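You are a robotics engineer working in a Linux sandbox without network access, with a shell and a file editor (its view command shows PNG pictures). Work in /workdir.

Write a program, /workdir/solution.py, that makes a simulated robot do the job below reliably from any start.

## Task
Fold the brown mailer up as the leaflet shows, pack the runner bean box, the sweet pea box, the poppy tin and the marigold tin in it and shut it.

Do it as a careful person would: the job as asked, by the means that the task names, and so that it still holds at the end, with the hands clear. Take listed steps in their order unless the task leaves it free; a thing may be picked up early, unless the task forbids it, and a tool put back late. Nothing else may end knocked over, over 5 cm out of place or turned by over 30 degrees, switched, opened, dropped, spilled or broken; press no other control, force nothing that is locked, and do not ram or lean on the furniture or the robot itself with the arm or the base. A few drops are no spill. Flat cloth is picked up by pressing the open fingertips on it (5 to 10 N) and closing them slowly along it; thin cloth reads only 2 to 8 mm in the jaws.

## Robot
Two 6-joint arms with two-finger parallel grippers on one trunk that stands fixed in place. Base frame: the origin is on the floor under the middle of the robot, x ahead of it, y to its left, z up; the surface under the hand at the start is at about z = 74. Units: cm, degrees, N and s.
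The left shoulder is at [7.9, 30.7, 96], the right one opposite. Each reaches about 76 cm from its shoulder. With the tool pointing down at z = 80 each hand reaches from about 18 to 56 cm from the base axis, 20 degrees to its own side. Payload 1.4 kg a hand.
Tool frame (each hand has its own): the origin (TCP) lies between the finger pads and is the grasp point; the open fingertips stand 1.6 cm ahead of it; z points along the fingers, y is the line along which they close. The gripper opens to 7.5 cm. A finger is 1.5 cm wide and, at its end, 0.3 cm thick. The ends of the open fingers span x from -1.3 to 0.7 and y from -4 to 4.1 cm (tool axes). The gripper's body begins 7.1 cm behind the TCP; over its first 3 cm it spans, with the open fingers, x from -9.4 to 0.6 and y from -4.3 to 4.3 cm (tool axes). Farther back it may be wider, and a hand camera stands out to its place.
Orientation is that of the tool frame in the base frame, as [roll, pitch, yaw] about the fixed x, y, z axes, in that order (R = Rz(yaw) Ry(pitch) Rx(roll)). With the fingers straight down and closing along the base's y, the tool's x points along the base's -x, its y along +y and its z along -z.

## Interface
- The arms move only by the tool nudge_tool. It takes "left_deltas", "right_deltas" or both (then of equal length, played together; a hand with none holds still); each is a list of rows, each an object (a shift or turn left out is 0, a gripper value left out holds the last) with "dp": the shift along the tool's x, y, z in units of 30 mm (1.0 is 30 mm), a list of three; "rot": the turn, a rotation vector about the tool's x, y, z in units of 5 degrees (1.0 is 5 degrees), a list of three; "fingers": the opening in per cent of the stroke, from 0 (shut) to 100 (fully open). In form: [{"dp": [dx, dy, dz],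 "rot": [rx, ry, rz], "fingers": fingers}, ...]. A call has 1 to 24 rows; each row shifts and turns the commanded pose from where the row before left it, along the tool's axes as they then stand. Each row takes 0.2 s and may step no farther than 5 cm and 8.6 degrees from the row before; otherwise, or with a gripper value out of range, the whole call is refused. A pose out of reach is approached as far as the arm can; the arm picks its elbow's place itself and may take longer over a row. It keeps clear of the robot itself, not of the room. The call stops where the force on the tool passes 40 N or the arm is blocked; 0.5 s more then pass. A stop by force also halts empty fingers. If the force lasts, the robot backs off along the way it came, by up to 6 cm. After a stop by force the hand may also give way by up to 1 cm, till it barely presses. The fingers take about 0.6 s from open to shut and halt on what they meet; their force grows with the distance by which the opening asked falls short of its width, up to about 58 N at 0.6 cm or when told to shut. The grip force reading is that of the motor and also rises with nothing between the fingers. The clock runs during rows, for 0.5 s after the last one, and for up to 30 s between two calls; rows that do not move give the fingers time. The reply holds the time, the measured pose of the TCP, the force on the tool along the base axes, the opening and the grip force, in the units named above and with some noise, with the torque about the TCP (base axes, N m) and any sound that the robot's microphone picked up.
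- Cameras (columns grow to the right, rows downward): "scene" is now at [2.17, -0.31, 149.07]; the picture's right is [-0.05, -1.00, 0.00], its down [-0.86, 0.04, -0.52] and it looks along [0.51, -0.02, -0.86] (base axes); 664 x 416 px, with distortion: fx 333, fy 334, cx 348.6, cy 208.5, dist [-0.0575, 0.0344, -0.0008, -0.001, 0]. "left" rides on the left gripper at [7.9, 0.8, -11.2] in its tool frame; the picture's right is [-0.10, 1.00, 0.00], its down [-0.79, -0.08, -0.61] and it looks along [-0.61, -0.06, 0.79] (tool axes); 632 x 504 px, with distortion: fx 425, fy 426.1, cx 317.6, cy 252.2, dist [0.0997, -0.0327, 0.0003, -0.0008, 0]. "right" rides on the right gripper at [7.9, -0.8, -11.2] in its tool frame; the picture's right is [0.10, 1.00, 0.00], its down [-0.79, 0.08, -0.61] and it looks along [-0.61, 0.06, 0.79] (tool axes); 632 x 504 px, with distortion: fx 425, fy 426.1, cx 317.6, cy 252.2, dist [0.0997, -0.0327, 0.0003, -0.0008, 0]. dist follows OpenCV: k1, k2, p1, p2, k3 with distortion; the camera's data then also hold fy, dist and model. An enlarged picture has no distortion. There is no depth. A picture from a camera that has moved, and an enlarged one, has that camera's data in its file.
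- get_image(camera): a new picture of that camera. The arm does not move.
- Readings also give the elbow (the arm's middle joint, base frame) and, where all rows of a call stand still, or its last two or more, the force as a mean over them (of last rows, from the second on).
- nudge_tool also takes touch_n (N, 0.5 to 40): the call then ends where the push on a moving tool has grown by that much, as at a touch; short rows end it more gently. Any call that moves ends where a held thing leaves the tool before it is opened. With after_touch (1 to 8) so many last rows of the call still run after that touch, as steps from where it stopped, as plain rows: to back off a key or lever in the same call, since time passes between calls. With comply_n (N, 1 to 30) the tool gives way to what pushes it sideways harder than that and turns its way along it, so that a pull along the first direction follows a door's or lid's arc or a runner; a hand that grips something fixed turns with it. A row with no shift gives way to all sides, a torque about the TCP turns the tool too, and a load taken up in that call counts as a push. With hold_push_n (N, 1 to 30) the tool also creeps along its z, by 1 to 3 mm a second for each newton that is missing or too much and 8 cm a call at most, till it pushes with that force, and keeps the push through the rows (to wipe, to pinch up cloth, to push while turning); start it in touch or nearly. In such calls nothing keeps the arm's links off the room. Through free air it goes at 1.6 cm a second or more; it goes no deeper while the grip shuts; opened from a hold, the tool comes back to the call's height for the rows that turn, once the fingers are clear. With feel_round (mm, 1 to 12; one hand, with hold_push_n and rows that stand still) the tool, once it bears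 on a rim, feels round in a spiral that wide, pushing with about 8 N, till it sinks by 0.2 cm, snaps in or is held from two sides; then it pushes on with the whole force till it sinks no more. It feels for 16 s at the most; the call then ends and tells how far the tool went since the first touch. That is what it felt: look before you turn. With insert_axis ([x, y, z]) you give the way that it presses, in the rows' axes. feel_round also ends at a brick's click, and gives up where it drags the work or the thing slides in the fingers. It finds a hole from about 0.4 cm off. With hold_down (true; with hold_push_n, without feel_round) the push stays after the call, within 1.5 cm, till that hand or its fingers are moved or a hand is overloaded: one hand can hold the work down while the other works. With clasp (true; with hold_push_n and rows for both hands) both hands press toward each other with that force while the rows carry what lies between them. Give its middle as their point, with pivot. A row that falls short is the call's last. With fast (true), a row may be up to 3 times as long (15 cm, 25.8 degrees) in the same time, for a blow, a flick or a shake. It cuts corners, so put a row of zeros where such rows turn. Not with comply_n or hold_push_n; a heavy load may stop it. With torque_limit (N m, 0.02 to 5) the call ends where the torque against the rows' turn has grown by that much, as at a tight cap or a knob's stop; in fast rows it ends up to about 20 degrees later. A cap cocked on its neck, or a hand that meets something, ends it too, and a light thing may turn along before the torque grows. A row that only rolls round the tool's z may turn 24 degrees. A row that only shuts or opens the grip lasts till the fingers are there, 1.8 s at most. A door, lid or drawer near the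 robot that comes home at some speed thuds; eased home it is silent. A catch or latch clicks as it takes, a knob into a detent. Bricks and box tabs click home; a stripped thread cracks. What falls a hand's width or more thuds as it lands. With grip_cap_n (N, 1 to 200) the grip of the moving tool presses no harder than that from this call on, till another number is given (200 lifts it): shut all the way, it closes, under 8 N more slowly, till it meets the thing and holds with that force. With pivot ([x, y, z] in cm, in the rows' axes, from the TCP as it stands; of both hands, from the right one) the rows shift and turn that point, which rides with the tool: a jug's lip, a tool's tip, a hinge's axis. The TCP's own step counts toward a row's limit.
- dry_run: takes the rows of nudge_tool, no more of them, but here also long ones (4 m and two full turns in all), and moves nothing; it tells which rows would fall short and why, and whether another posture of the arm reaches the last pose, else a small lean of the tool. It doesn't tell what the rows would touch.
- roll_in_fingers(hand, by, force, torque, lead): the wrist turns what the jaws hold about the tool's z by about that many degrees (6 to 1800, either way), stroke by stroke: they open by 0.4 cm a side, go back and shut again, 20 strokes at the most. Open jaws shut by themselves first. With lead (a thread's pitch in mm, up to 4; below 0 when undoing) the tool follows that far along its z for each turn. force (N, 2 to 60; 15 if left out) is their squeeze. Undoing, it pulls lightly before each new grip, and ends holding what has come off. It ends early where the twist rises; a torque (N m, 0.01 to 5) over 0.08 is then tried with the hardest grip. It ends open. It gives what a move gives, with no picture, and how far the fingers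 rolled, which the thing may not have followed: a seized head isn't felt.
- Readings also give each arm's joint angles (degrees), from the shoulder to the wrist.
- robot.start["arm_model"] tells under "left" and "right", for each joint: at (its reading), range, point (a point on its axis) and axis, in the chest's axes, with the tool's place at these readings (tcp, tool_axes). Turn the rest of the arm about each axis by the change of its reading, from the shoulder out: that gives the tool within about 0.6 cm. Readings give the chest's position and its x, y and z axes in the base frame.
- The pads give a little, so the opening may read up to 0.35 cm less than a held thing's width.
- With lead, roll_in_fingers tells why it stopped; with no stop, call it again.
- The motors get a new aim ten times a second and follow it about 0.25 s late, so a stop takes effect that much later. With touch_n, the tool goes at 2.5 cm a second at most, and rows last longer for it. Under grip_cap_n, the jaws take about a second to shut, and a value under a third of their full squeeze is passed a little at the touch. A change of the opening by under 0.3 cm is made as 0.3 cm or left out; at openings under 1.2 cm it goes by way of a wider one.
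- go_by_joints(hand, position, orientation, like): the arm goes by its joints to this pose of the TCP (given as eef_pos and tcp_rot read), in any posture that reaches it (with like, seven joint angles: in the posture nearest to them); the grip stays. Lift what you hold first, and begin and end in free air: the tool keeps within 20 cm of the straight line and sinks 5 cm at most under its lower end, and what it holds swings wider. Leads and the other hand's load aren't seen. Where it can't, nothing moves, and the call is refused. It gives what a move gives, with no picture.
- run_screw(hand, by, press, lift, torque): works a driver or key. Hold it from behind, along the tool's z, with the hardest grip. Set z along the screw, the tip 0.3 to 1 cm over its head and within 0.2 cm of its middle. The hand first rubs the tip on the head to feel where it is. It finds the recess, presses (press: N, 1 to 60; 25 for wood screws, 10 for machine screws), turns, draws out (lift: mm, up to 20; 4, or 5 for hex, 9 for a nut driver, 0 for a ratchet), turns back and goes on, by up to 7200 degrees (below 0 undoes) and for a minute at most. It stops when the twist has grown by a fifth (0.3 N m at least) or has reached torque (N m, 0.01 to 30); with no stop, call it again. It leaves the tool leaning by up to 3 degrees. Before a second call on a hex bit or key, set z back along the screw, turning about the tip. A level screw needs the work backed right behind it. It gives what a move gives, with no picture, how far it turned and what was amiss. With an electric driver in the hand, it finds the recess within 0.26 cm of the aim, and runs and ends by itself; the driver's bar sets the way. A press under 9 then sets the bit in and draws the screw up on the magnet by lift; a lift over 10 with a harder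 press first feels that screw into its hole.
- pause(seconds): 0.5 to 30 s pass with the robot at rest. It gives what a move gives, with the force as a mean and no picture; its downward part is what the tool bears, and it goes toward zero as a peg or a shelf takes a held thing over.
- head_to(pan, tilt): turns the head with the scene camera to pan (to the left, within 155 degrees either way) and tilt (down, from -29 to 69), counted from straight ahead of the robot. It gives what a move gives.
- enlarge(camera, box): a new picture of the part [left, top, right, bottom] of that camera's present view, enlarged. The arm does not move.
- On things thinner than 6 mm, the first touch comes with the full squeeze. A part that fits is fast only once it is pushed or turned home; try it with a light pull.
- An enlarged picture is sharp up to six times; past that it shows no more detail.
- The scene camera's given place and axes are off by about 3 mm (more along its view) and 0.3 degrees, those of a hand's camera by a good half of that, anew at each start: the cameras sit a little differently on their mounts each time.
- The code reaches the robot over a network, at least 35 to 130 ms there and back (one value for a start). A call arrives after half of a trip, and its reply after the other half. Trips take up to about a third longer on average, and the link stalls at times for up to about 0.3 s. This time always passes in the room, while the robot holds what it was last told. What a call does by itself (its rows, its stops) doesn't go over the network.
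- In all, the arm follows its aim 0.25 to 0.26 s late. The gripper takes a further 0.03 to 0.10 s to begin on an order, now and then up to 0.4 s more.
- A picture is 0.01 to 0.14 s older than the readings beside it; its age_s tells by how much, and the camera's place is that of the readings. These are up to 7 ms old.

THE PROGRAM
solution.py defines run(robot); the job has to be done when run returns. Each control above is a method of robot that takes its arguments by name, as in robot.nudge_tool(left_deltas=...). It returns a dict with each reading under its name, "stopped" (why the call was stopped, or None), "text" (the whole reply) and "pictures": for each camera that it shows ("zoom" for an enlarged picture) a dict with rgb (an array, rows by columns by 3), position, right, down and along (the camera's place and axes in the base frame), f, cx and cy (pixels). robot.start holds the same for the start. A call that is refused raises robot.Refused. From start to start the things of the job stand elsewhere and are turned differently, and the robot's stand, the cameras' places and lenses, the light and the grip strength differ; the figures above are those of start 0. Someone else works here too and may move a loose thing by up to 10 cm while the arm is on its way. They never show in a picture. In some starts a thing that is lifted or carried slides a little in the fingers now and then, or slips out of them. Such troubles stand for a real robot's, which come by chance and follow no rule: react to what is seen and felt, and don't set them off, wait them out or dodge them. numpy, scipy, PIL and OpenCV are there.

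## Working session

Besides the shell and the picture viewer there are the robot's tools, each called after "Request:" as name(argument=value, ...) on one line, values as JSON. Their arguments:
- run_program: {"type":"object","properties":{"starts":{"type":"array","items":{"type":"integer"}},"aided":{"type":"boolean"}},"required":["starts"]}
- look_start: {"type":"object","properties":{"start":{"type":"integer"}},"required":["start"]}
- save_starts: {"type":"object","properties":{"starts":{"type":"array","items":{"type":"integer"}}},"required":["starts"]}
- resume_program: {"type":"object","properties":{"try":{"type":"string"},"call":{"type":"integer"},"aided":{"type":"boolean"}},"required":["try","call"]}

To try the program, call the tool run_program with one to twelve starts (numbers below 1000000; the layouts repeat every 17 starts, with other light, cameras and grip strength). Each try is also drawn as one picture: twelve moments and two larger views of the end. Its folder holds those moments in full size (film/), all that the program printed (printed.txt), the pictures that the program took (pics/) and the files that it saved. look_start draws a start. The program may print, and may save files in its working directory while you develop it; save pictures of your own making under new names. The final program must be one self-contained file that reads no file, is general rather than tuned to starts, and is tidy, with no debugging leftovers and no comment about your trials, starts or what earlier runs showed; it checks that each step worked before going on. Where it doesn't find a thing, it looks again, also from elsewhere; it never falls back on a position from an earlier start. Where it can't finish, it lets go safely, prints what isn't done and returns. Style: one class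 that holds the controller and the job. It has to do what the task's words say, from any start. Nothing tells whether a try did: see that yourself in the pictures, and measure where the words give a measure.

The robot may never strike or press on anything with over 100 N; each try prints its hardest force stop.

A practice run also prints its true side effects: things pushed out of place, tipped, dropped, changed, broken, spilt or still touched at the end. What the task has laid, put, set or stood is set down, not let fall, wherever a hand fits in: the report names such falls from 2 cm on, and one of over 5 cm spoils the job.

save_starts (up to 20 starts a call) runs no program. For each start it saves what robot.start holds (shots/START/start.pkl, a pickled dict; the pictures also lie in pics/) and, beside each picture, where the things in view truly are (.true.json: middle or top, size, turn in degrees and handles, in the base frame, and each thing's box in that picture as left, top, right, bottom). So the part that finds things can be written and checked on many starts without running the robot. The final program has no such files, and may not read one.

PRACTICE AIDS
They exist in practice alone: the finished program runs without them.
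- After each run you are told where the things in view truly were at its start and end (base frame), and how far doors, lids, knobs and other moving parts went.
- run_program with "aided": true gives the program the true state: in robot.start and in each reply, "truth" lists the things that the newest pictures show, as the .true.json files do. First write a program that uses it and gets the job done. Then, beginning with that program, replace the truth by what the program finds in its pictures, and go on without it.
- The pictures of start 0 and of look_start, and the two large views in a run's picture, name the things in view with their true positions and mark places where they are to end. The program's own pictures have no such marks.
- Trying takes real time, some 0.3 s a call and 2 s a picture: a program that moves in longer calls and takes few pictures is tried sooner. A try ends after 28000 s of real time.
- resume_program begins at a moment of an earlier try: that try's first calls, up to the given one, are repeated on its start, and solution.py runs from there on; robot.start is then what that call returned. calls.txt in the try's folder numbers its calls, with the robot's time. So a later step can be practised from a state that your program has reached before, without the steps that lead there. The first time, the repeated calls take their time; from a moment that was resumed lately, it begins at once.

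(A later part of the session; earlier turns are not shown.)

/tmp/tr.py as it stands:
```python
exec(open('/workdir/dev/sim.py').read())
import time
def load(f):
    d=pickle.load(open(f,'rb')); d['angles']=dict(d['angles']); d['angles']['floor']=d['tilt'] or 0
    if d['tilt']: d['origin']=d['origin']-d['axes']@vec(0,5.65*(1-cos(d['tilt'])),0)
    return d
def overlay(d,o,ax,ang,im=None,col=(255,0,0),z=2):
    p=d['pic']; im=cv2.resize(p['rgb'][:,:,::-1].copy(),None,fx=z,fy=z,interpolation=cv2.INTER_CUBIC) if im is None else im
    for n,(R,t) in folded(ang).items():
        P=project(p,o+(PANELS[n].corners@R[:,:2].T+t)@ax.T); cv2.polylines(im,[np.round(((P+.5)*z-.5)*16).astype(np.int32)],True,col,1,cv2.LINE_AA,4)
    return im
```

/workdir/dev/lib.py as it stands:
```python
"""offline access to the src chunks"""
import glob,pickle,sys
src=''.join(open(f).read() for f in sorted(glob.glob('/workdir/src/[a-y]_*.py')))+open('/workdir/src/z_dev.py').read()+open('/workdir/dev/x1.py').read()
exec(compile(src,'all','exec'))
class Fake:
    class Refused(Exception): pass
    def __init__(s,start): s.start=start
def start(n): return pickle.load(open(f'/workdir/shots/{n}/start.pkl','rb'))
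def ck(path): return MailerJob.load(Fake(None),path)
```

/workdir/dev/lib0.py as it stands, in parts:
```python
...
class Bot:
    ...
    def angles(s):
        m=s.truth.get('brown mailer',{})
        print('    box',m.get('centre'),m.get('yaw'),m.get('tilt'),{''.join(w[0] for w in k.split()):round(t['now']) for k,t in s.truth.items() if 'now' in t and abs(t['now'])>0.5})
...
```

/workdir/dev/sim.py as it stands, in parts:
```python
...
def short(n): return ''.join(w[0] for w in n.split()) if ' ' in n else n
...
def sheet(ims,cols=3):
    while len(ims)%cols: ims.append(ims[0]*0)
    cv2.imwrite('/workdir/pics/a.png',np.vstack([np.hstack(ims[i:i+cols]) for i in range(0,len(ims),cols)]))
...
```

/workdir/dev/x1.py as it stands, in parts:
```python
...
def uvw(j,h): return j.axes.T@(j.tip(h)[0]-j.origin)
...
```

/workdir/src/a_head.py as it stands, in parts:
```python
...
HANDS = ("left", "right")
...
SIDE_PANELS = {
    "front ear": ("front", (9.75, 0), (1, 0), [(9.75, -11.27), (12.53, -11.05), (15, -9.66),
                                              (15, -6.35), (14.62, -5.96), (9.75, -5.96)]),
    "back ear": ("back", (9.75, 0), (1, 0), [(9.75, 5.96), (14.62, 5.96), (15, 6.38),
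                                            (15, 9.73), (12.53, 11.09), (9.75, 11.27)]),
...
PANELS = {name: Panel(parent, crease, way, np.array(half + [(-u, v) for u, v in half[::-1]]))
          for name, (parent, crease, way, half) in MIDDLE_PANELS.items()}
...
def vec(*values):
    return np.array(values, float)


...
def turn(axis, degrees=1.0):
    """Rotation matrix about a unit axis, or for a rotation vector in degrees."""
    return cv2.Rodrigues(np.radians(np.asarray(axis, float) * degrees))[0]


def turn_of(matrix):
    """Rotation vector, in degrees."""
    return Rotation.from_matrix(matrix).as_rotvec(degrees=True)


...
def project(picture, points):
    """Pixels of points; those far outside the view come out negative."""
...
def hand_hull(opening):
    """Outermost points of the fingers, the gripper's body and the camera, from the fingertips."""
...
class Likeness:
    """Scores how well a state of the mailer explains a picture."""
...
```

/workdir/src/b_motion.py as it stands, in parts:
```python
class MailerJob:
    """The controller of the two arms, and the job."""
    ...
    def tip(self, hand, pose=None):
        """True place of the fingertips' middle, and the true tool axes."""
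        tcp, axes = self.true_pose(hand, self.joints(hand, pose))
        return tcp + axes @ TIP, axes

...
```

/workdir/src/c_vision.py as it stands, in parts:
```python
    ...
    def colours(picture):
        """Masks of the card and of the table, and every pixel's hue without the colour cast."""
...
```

View /workdir/pics/a.png

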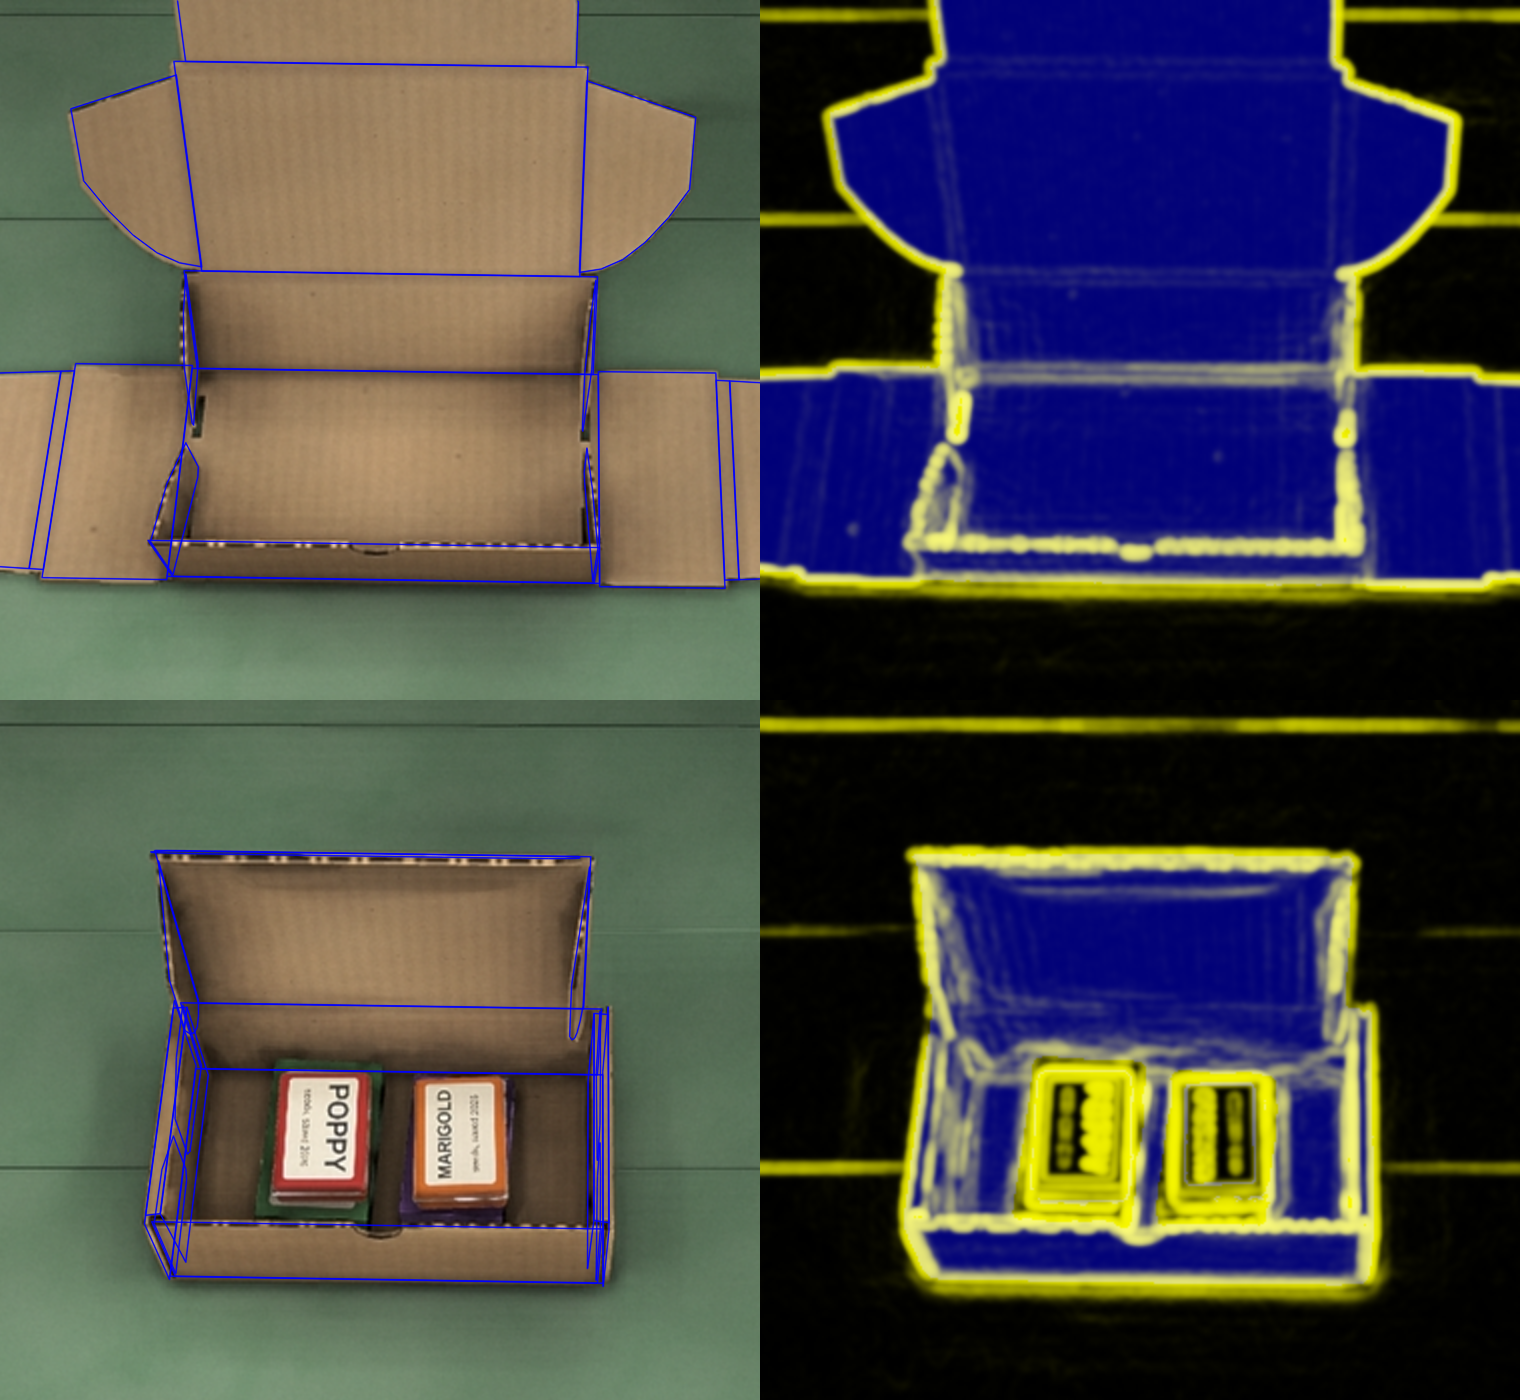

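```bash
cd /workdir && cat > /tmp/fit.py <<'E'
exec(open('/tmp/tr.py').read())
NAMES=list(PANELS)
def climb(L,origin,axes,angles,fixed=(),loose=(),slack=1.0):
    x0=np.r_[0,0,0,[angles.get(n,0) for n in NAMES]].astype(float)
    spread=np.r_[slack*vec(3,3,10),[90 if n in loose else 12 for n in NAMES]]
    def state(x): return origin+axes@np.r_[x[:2],0],axes@turn(Z,x[2]),dict(zip(NAMES,x[3:]))
    N=[0]
    def score(x):
        N[0]+=1; return L(*state(x))-PR*np.sum(np.log1p(((x-x0)/spread)**2))
    E=np.eye(len(x0)); e=dict(zip(NAMES,E[3:]))
    ways=[.1*E[0],.1*E[1],.4*E[2]]+[e[n]*(.5 if n=='back' else 1) for n in NAMES if n not in fixed and n!='floor']
    ways+=[e[a]-k*e[b] for a,b,k in (('back','lid',1.5),('lid','flap',3),('left outer','left top',2),('right outer','right top',2)) if a not in fixed]
    ways+=[.1*E[1]-.5*e['back']*('back' not in fixed)+e['front']*('front' not in fixed)-.3*e['lid']*('back' in fixed)]
    x,best=x0,score(x0)
    def along(way,steps):
        nonlocal x,best
        tried=[(score(x+s*way),s) for s in steps]; value,s=max(tried)
        if value>best: x,best=x+s*way,value; return True
    for size in (8,4,2,1,.5):
        for _ in range(4):
            if not any([along(w,(-size,size)) for w in ways]): break
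        if size in (8,2):
            for n in loose: along(e[n],np.arange(-28,125,4)-x@e[n])
    return best,state(x),N[0]
PR=3
import glob
def guess(d):
    """what the program would expect"""
    rng=np.random.default_rng(1); A=d['angles']; t=d['tag']
    G={k:v+rng.normal()*(3 if k in('back','front','lid') else 7) for k,v in A.items()}; G['floor']=A['floor']; fixed=[]
    for h in HANDS:
        if A.get(h+' outer',0)>85 and A.get(h+' inner',0)>90:
            for k,v in (('outer',90),('top',80),('inner',99),('front ear',90),('back ear',90)): G[h+' '+k]=v; fixed.append(h+' '+k)
        else:
            fixed.append(h+' top') if A.get(h+' top',0)<3 else 0
            for k in ('outer','top','inner'): G[h+' '+k]=A.get(h+' '+k,0)
    if len(fixed)==10: G['front'],G['back']=89,90; fixed+=['front','back']
    loose={'walls':['back','front'],'ears':[n for n in NAMES if 'ear' in n],'flap':['flap'],'wings':['left wing','right wing'],'shut':['lid']}.get(t,[])
    for n in loose: G[n]=A.get(n,0)+rng.normal()*(6 if t in('walls','shut') else 20)
    s=1.0 if t in('walls','carried','shut') else .4
    return d['origin']+np.r_[rng.normal(size=2)*s,0],d['axes']@turn(Z,rng.normal()*3*s),G,fixed,loose
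def one(f):
    d=load(f); p=d['pic']; card,table,_=MailerJob.colours(p); L=Likeness(p,card,card*0)
    t=time.time(); b,(o,ax,A),n=climb(L,*guess(d))
    e=d['axes'].T@(o-d['origin']); dy=turn_of(d['axes'].T@ax)[2]
    return f,e[0],e[1],dy,{k:A[k]-d['angles'].get(k,0) for k in NAMES},b,L(d['origin'],d['axes'],d['angles']),n,d['stale'],d['angles']
def report(R,lim=6):
    P=np.array([r[1:4] for r in R]); print('pose mean',P.mean(0),'sd',P.std(0),'max',np.abs(P).max(0),'evals',np.mean([r[7] for r in R]))
    print(' '.join('%s %.1f/%.1f'%(short(k),np.median([r[4][k] for r in R]),np.percentile([abs(r[4][k]) for r in R],90)) for k in NAMES))
    for r in R:
        bad={short(k):'%.0f%+.0f'%(r[9].get(k,0),v) for k,v in r[4].items() if abs(v)>lim}
        if bad or np.hypot(*r[1:3])>.35 or abs(r[3])>1: print(r[0][14:-4],'%.2f %.2f %.1f'%r[1:4],str(bad).replace("'",''),'%.0f/%.0f'%r[5:7])
if __name__=='__main__':
    from multiprocessing import Pool
    cv2.setNumThreads(0)
    F=sorted(glob.glob('/workdir/runs/*/look*.pkl'))
    with Pool(2) as P: R=P.map(one,F)
    report(R)
E
OMP_NUM_THREADS=1 python3 /tmp/fit.py
```

```text
pose mean [-0.08 -0.03 -0.09] sd [0.37 0.56 0.88] max [2.22 3.77 6.37] evals 726.6767676767677
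floor 0.0/0.0 front -0.0/2.3 back -0.4/3.8 lid 1.0/4.0 flap 0.7/4.2 lfe -0.3/4.1 lbe 0.4/5.8 lw 1.4/4.2 lo 0.4/4.1 lt 0.0/2.0 li -0.1/4.0 rfe 1.2/5.2 rbe 1.3/4.5 rw 1.1/5.8 ro 0.5/4.2 rt 0.0/2.0 ri -0.3/5.0
059_start13/look01_walls -0.39 0.38 0.6 {} 942/882
059_start16/look02_carried -0.17 0.25 -0.2 {lt: 0+12} 878/868
059_start16/look03_carried 0.45 -2.20 0.8 {back: 74+13, lid: 4+45, flap: -27-113, lfe: -15-7, lo: -0+8, rfe: -15+7, rw: 0+8, ro: 0+29, ri: -0+20} 513/98
059_start16/look04_carried -1.72 -3.77 -6.4 {front: 86+9, lid: 9-61, lfe: -15-9, lw: -8-9, rw: 0+13, ro: 0+42, ri: -0+15} 410/-59
059_start16/look05_carried -2.22 -3.16 -4.4 {lid: 9-69, lw: -5-12, rw: 0+6, ro: 0+52, ri: -0+13} 428/-37
060_start1/look01_walls 0.04 -0.00 -0.2 {flap: 0-6} 523/514
060_start1/look02_carried -0.06 0.03 -0.2 {ri: 0+6} 843/835
060_start13/look01_walls -0.44 0.53 -0.0 {back: 8-7} 940/877
060_start16/look03_carried -0.26 0.17 -0.2 {lbe: -1+6} 903/889
060_start6/look01_walls -0.39 0.33 -0.4 {} 986/951
068_start13/look01_walls -0.54 0.54 -0.2 {back: 6-7, lbe: 0-6} 826/784
068_start6/look01_walls 0.04 0.11 0.2 {lfe: -12+13} 661/641
068_start6/look05_ears 0.38 0.01 0.4 {} 856/839
068_start9/look04_carried -0.40 -0.06 -0.4 {} 917/892
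069_start13/look01_walls -0.44 0.37 -0.4 {lfe: -1-7} 949/894
069_start13/look02_carried -0.34 0.48 0.0 {} 967/922
069_start15/look04_ears 0.18 -0.04 1.2 {} 877/868
069_start3/look02_carried -0.18 0.05 -0.4 {lbe: -6+7} 852/843
069_start3/look04_ears 0.18 -0.05 1.0 {} 867/860
069_start9/look02_carried -0.10 -0.09 0.4 {rw: 0+7} 1010/983
073_start1/look02_carried -0.12 0.05 -0.6 {lbe: -8+6} 857/848
073_start1/look04_ears 0.13 -0.10 0.8 {flap: 1-8} 882/869
073_start1/look05_ears 0.18 -0.10 1.2 {flap: 1-9, rw: 0+6} 858/854
073_start1/look06_side1 0.01 -0.02 -0.3 {lbe: 96+6} 697/690
073_start1/look14_shut -0.00 -0.07 0.0 {lid: 91+9, flap: 88-8} 303/303
073_start13/look01_walls -0.29 0.38 0.4 {back: 23-8, rbe: 0+7} 793/745
073_start13/look02_carried -0.46 0.31 -0.4 {rbe: 0+39, rw: 0+8, ro: 0+43, rt: 0+27, ri: 0+7} 885/720
073_start13/look03_carried -0.23 0.17 0.0 {rbe: 0+52, rw: 0+57, ro: 0+46, rt: 0+9, ri: 0+22} 873/695
073_start13/look04_carried -0.56 0.14 0.0 {lbe: 0-7, lw: 1-7, rbe: 0+62, rw: 0+64, ro: 0+46, rt: 0+8, ri: 0+24} 818/599
073_start13/look05_carried -1.19 0.05 -0.4 {lbe: 0-10, lw: 1-9, rbe: 0+64, rw: 0+64, ro: 0+8, rt: 0+60, ri: 0+13} 640/433
073_start7/look02_carried -0.42 0.04 0.2 {} 869/818
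073_start7/look03_carried -0.21 0.23 1.2 {} 878/824
073_start7/look04_ears -0.12 0.15 0.4 {rw: 0+8} 879/844
073_start7/look05_ears -0.22 0.29 0.6 {} 863/804
```

```bash
cd /workdir && python3 - <<'E'
s=open('/tmp/fit.py').read()
s=s.replace('''        for _ in range(4):
            if not any([along(w,(-size,size)) for w in ways]): break
''','''        for _ in range(5):
            before=x
            if not any([along(w,(-size,size)) for w in ways]): break
            along(x-before,(.5,1,2))
''').replace("ways=[.1*E[0],.1*E[1],.4*E[2]]","ways=[.1*E[0],.1*E[1],.4*E[2],.4*E[2]+.1*E[0]]")
s=s.replace("L=Likeness(p,card,card*0)\n","L=Likeness(p,card,card*0); y=project(p,vec(15.4,0,90))[1]; L.evidence[max(int(y),0):]=0; L.tensor[max(int(y)-3,0):]=0.0009*vec(1,0,1)*1.6\n")
s=s.replace("F=sorted(glob.glob('/workdir/runs/*/look*.pkl'))","F=[f for f in sorted(glob.glob('/workdir/runs/*/look*.pkl')) if '059_start16' not in f]")
open('/tmp/fit.py','w').write(s)
E
OMP_NUM_THREADS=1 python3 /tmp/fit.py
```

```text
pose mean [0.   0.07 0.04] sd [0.17 0.13 0.41] max [0.43 0.48 1.23] evals 806.3085106382979
floor 0.0/0.0 front -0.0/1.7 back -0.3/2.6 lid 0.8/2.8 flap 0.8/4.3 lfe -0.0/3.1 lbe 0.4/4.5 lw 1.4/3.3 lo 0.4/3.0 lt 0.0/2.0 li 0.1/3.2 rfe 0.8/4.5 rbe 1.2/4.0 rw 1.1/4.0 ro 0.5/3.5 rt 0.0/2.0 ri -0.3/3.0
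059_start13/look01_walls -0.14 0.38 0.8 {} 1051/995
059_start13/look02_carried 0.11 0.20 0.4 {rt: -0+7} 995/949
060_start1/look01_walls 0.04 -0.00 -0.2 {flap: 0-6} 523/514
060_start13/look01_walls -0.19 0.48 0.4 {} 1053/993
060_start6/look01_walls -0.19 0.33 -0.2 {} 989/951
068_start13/look01_walls -0.14 0.38 -0.0 {li: -0-7} 946/904
068_start6/look01_walls 0.14 0.11 0.2 {lfe: -12+13} 661/641
068_start9/look03_carried -0.43 -0.05 0.4 {} 984/949
068_start9/look04_carried -0.40 -0.16 -0.4 {} 984/962
069_start13/look01_walls -0.24 0.37 -0.0 {} 1068/1014
069_start13/look02_carried -0.19 0.45 0.2 {} 1034/996
069_start15/look04_ears 0.18 0.01 1.2 {} 879/868
069_start3/look02_carried -0.18 0.05 -0.4 {lbe: -6+7} 852/843
069_start3/look04_ears 0.18 -0.05 1.0 {} 867/860
069_start9/look02_carried -0.10 -0.04 0.4 {rw: 0+6} 1014/986
073_start1/look04_ears 0.08 -0.10 0.6 {flap: 1-10} 884/869
073_start1/look05_ears 0.08 -0.01 0.8 {flap: 1-10, rw: 0+6} 863/854
073_start1/look06_side1 0.01 -0.02 -0.3 {lbe: 96+6} 697/690
073_start1/look14_shut -0.00 -0.07 0.0 {lid: 91+9, flap: 88-8} 303/303
073_start7/look02_carried -0.42 0.04 0.0 {} 868/818
073_start7/look03_carried -0.21 0.23 1.2 {} 878/824
073_start7/look04_ears -0.12 0.20 0.4 {flap: 1+6} 880/844
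073_start7/look05_ears -0.22 0.29 0.4 {} 864/804
```

```bash
cd /workdir && cat > /tmp/a.py <<'E'
import sys; sys.argv=['x']; __name__='m'
exec(open('/tmp/fit.py').read())
ims=[]
for f in ['069_start15/look04_ears','073_start7/look03_carried']:
    d=load('/workdir/runs/%s.pkl'%f); p=d['pic']; card,table,_=MailerJob.colours(p); L=Likeness(p,card,card*0)
    b,(o,ax,A),n=climb(L,*guess(d)); print(turn_of(d['axes']),turn_of(ax))
    im=overlay(d,d['origin'],d['axes'],d['angles']); ims.append(overlay(d,o,ax,A,im,(0,0,255))[:700])
sheet(ims,1)
E
python3 /tmp/a.py
```

```text
[  0.   0. -89.] [  0.     0.   -87.79]
[ -0.  -0. -91.] [  0.     0.   -89.77]
```

View /workdir/pics/a.png

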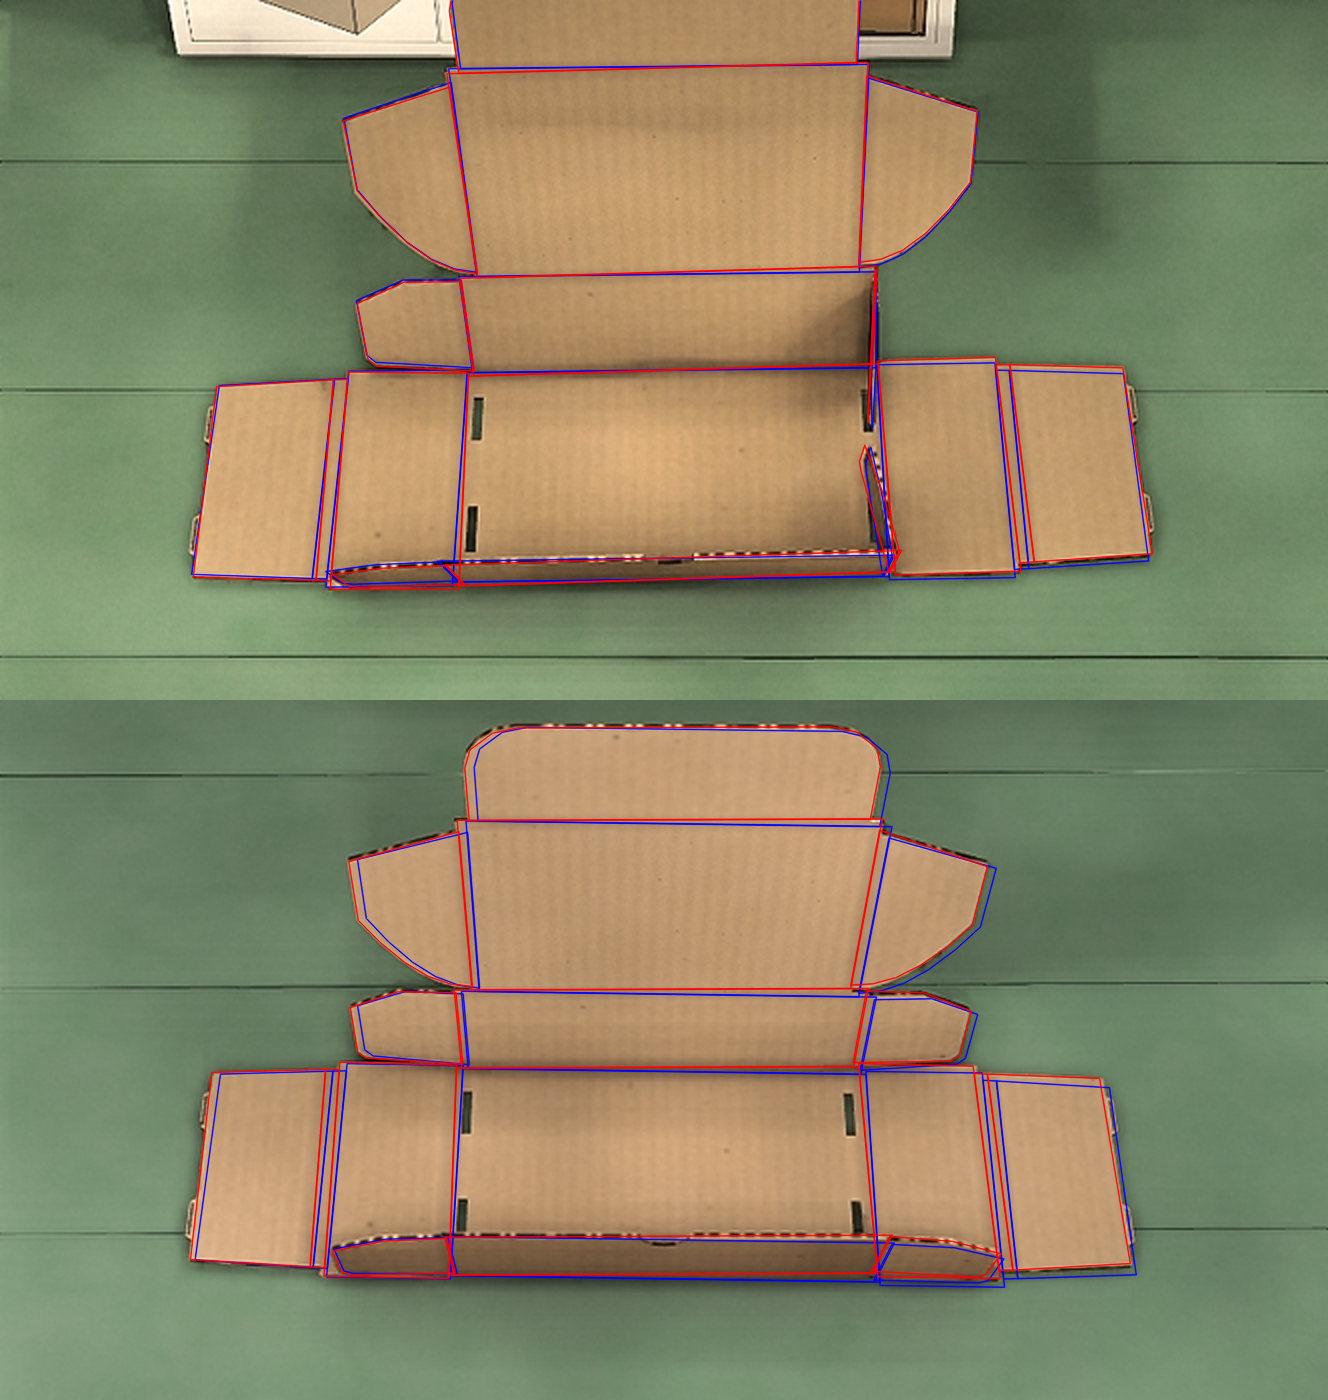

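```bash
cd /workdir && cat > /tmp/a.py <<'E'
exec(open('/workdir/dev/sim.py').read())
j=ck('073_start7/ears')
j.reply=dict(j.reply); j.reply.update({'right_eef_pos':[38.63,-26.43,74.84],'right_tcp_rot':[134.0,5.4,174.5],'right_joint angles':[-14.0,46.2,0.0,110.5,26.7,43.8,-12.3],
 'left_eef_pos':[38.62,-3.05,75.31],'left_tcp_rot':[-149.9,16.4,-169.5],'left_joint angles':[38.5,41.6,0.0,111.7,-6.3,81.7,47.0]})
for h in HANDS:
    t,R=j.tip(h); print(h,uvw(j,h),R[:,2],j.errors[h].round(2), (t+hand_hull(0)@R.T)[:,2].round(1)-74)
E
python3 /tmp/a.py; tail -5 runs/073_start7/calls.txt | cut -c1-300; grep calibrated runs/073*/log.txt
```

```text
left [ 0.49 -1.22  0.89] [ 0.38 -0.47 -0.8 ] [-0.23 -0.9   0.09 -3.44  0.13 -0.75 -1.37  0.02 -0.16 -0.08 -0.08  0.29  0.15  0.06  0.05 -0.08 -0.19 -0.01  0.03  0.03  0.21  0.37] [ 1.2  0.8  4.3  3.1  8.4  6.2  0.9  0.5  3.4  2.2  6.1  3.9 13.  10.8  8.7 11.3  9.1  7.   9.7  7.5  5.3  8.2 10.8  6.2  8.7]
right [21.44 -0.1   0.51] [ 0.12  0.75 -0.65] [-0.36  0.    0.22  3.14 -3.22 -0.73  1.86 -0.07 -0.34 -0.38 -0.81 -0.47  0.21 -0.   -0.14  0.04 -0.19 -0.    0.04  0.03  0.23  0.32] [ 0.3  0.2  1.7  1.5  2.8  2.4  0.8  0.7  3.1  2.8  6.3  5.8  3.5  6.8 10.   3.2  6.4  9.7  2.9  6.1  9.4  6.4  8.5  9.4 11.5]
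244 473.2 s nudge_tool
245 475.0 s nudge_tool
246 477.6 s nudge_tool
247 478.8 s nudge_tool
248 478.8 s enlarge
runs/073_start1/log.txt:[32/23] calibrated left 8 2.1
runs/073_start1/log.txt:[54/40] calibrated right 8 2.4
runs/073_start11/log.txt:[28/23] calibrated left 8 3.4
runs/073_start11/log.txt:[53/40] calibrated right 7 2.1
runs/073_start13/log.txt:[30/23] calibrated left 8 2.7
runs/073_start13/log.txt:[52/40] calibrated right 8 2.3
runs/073_start7/log.txt:[33/23] calibrated left 7 3.4
runs/073_start7/log.txt:[58/40] calibrated right 8 2.6
```

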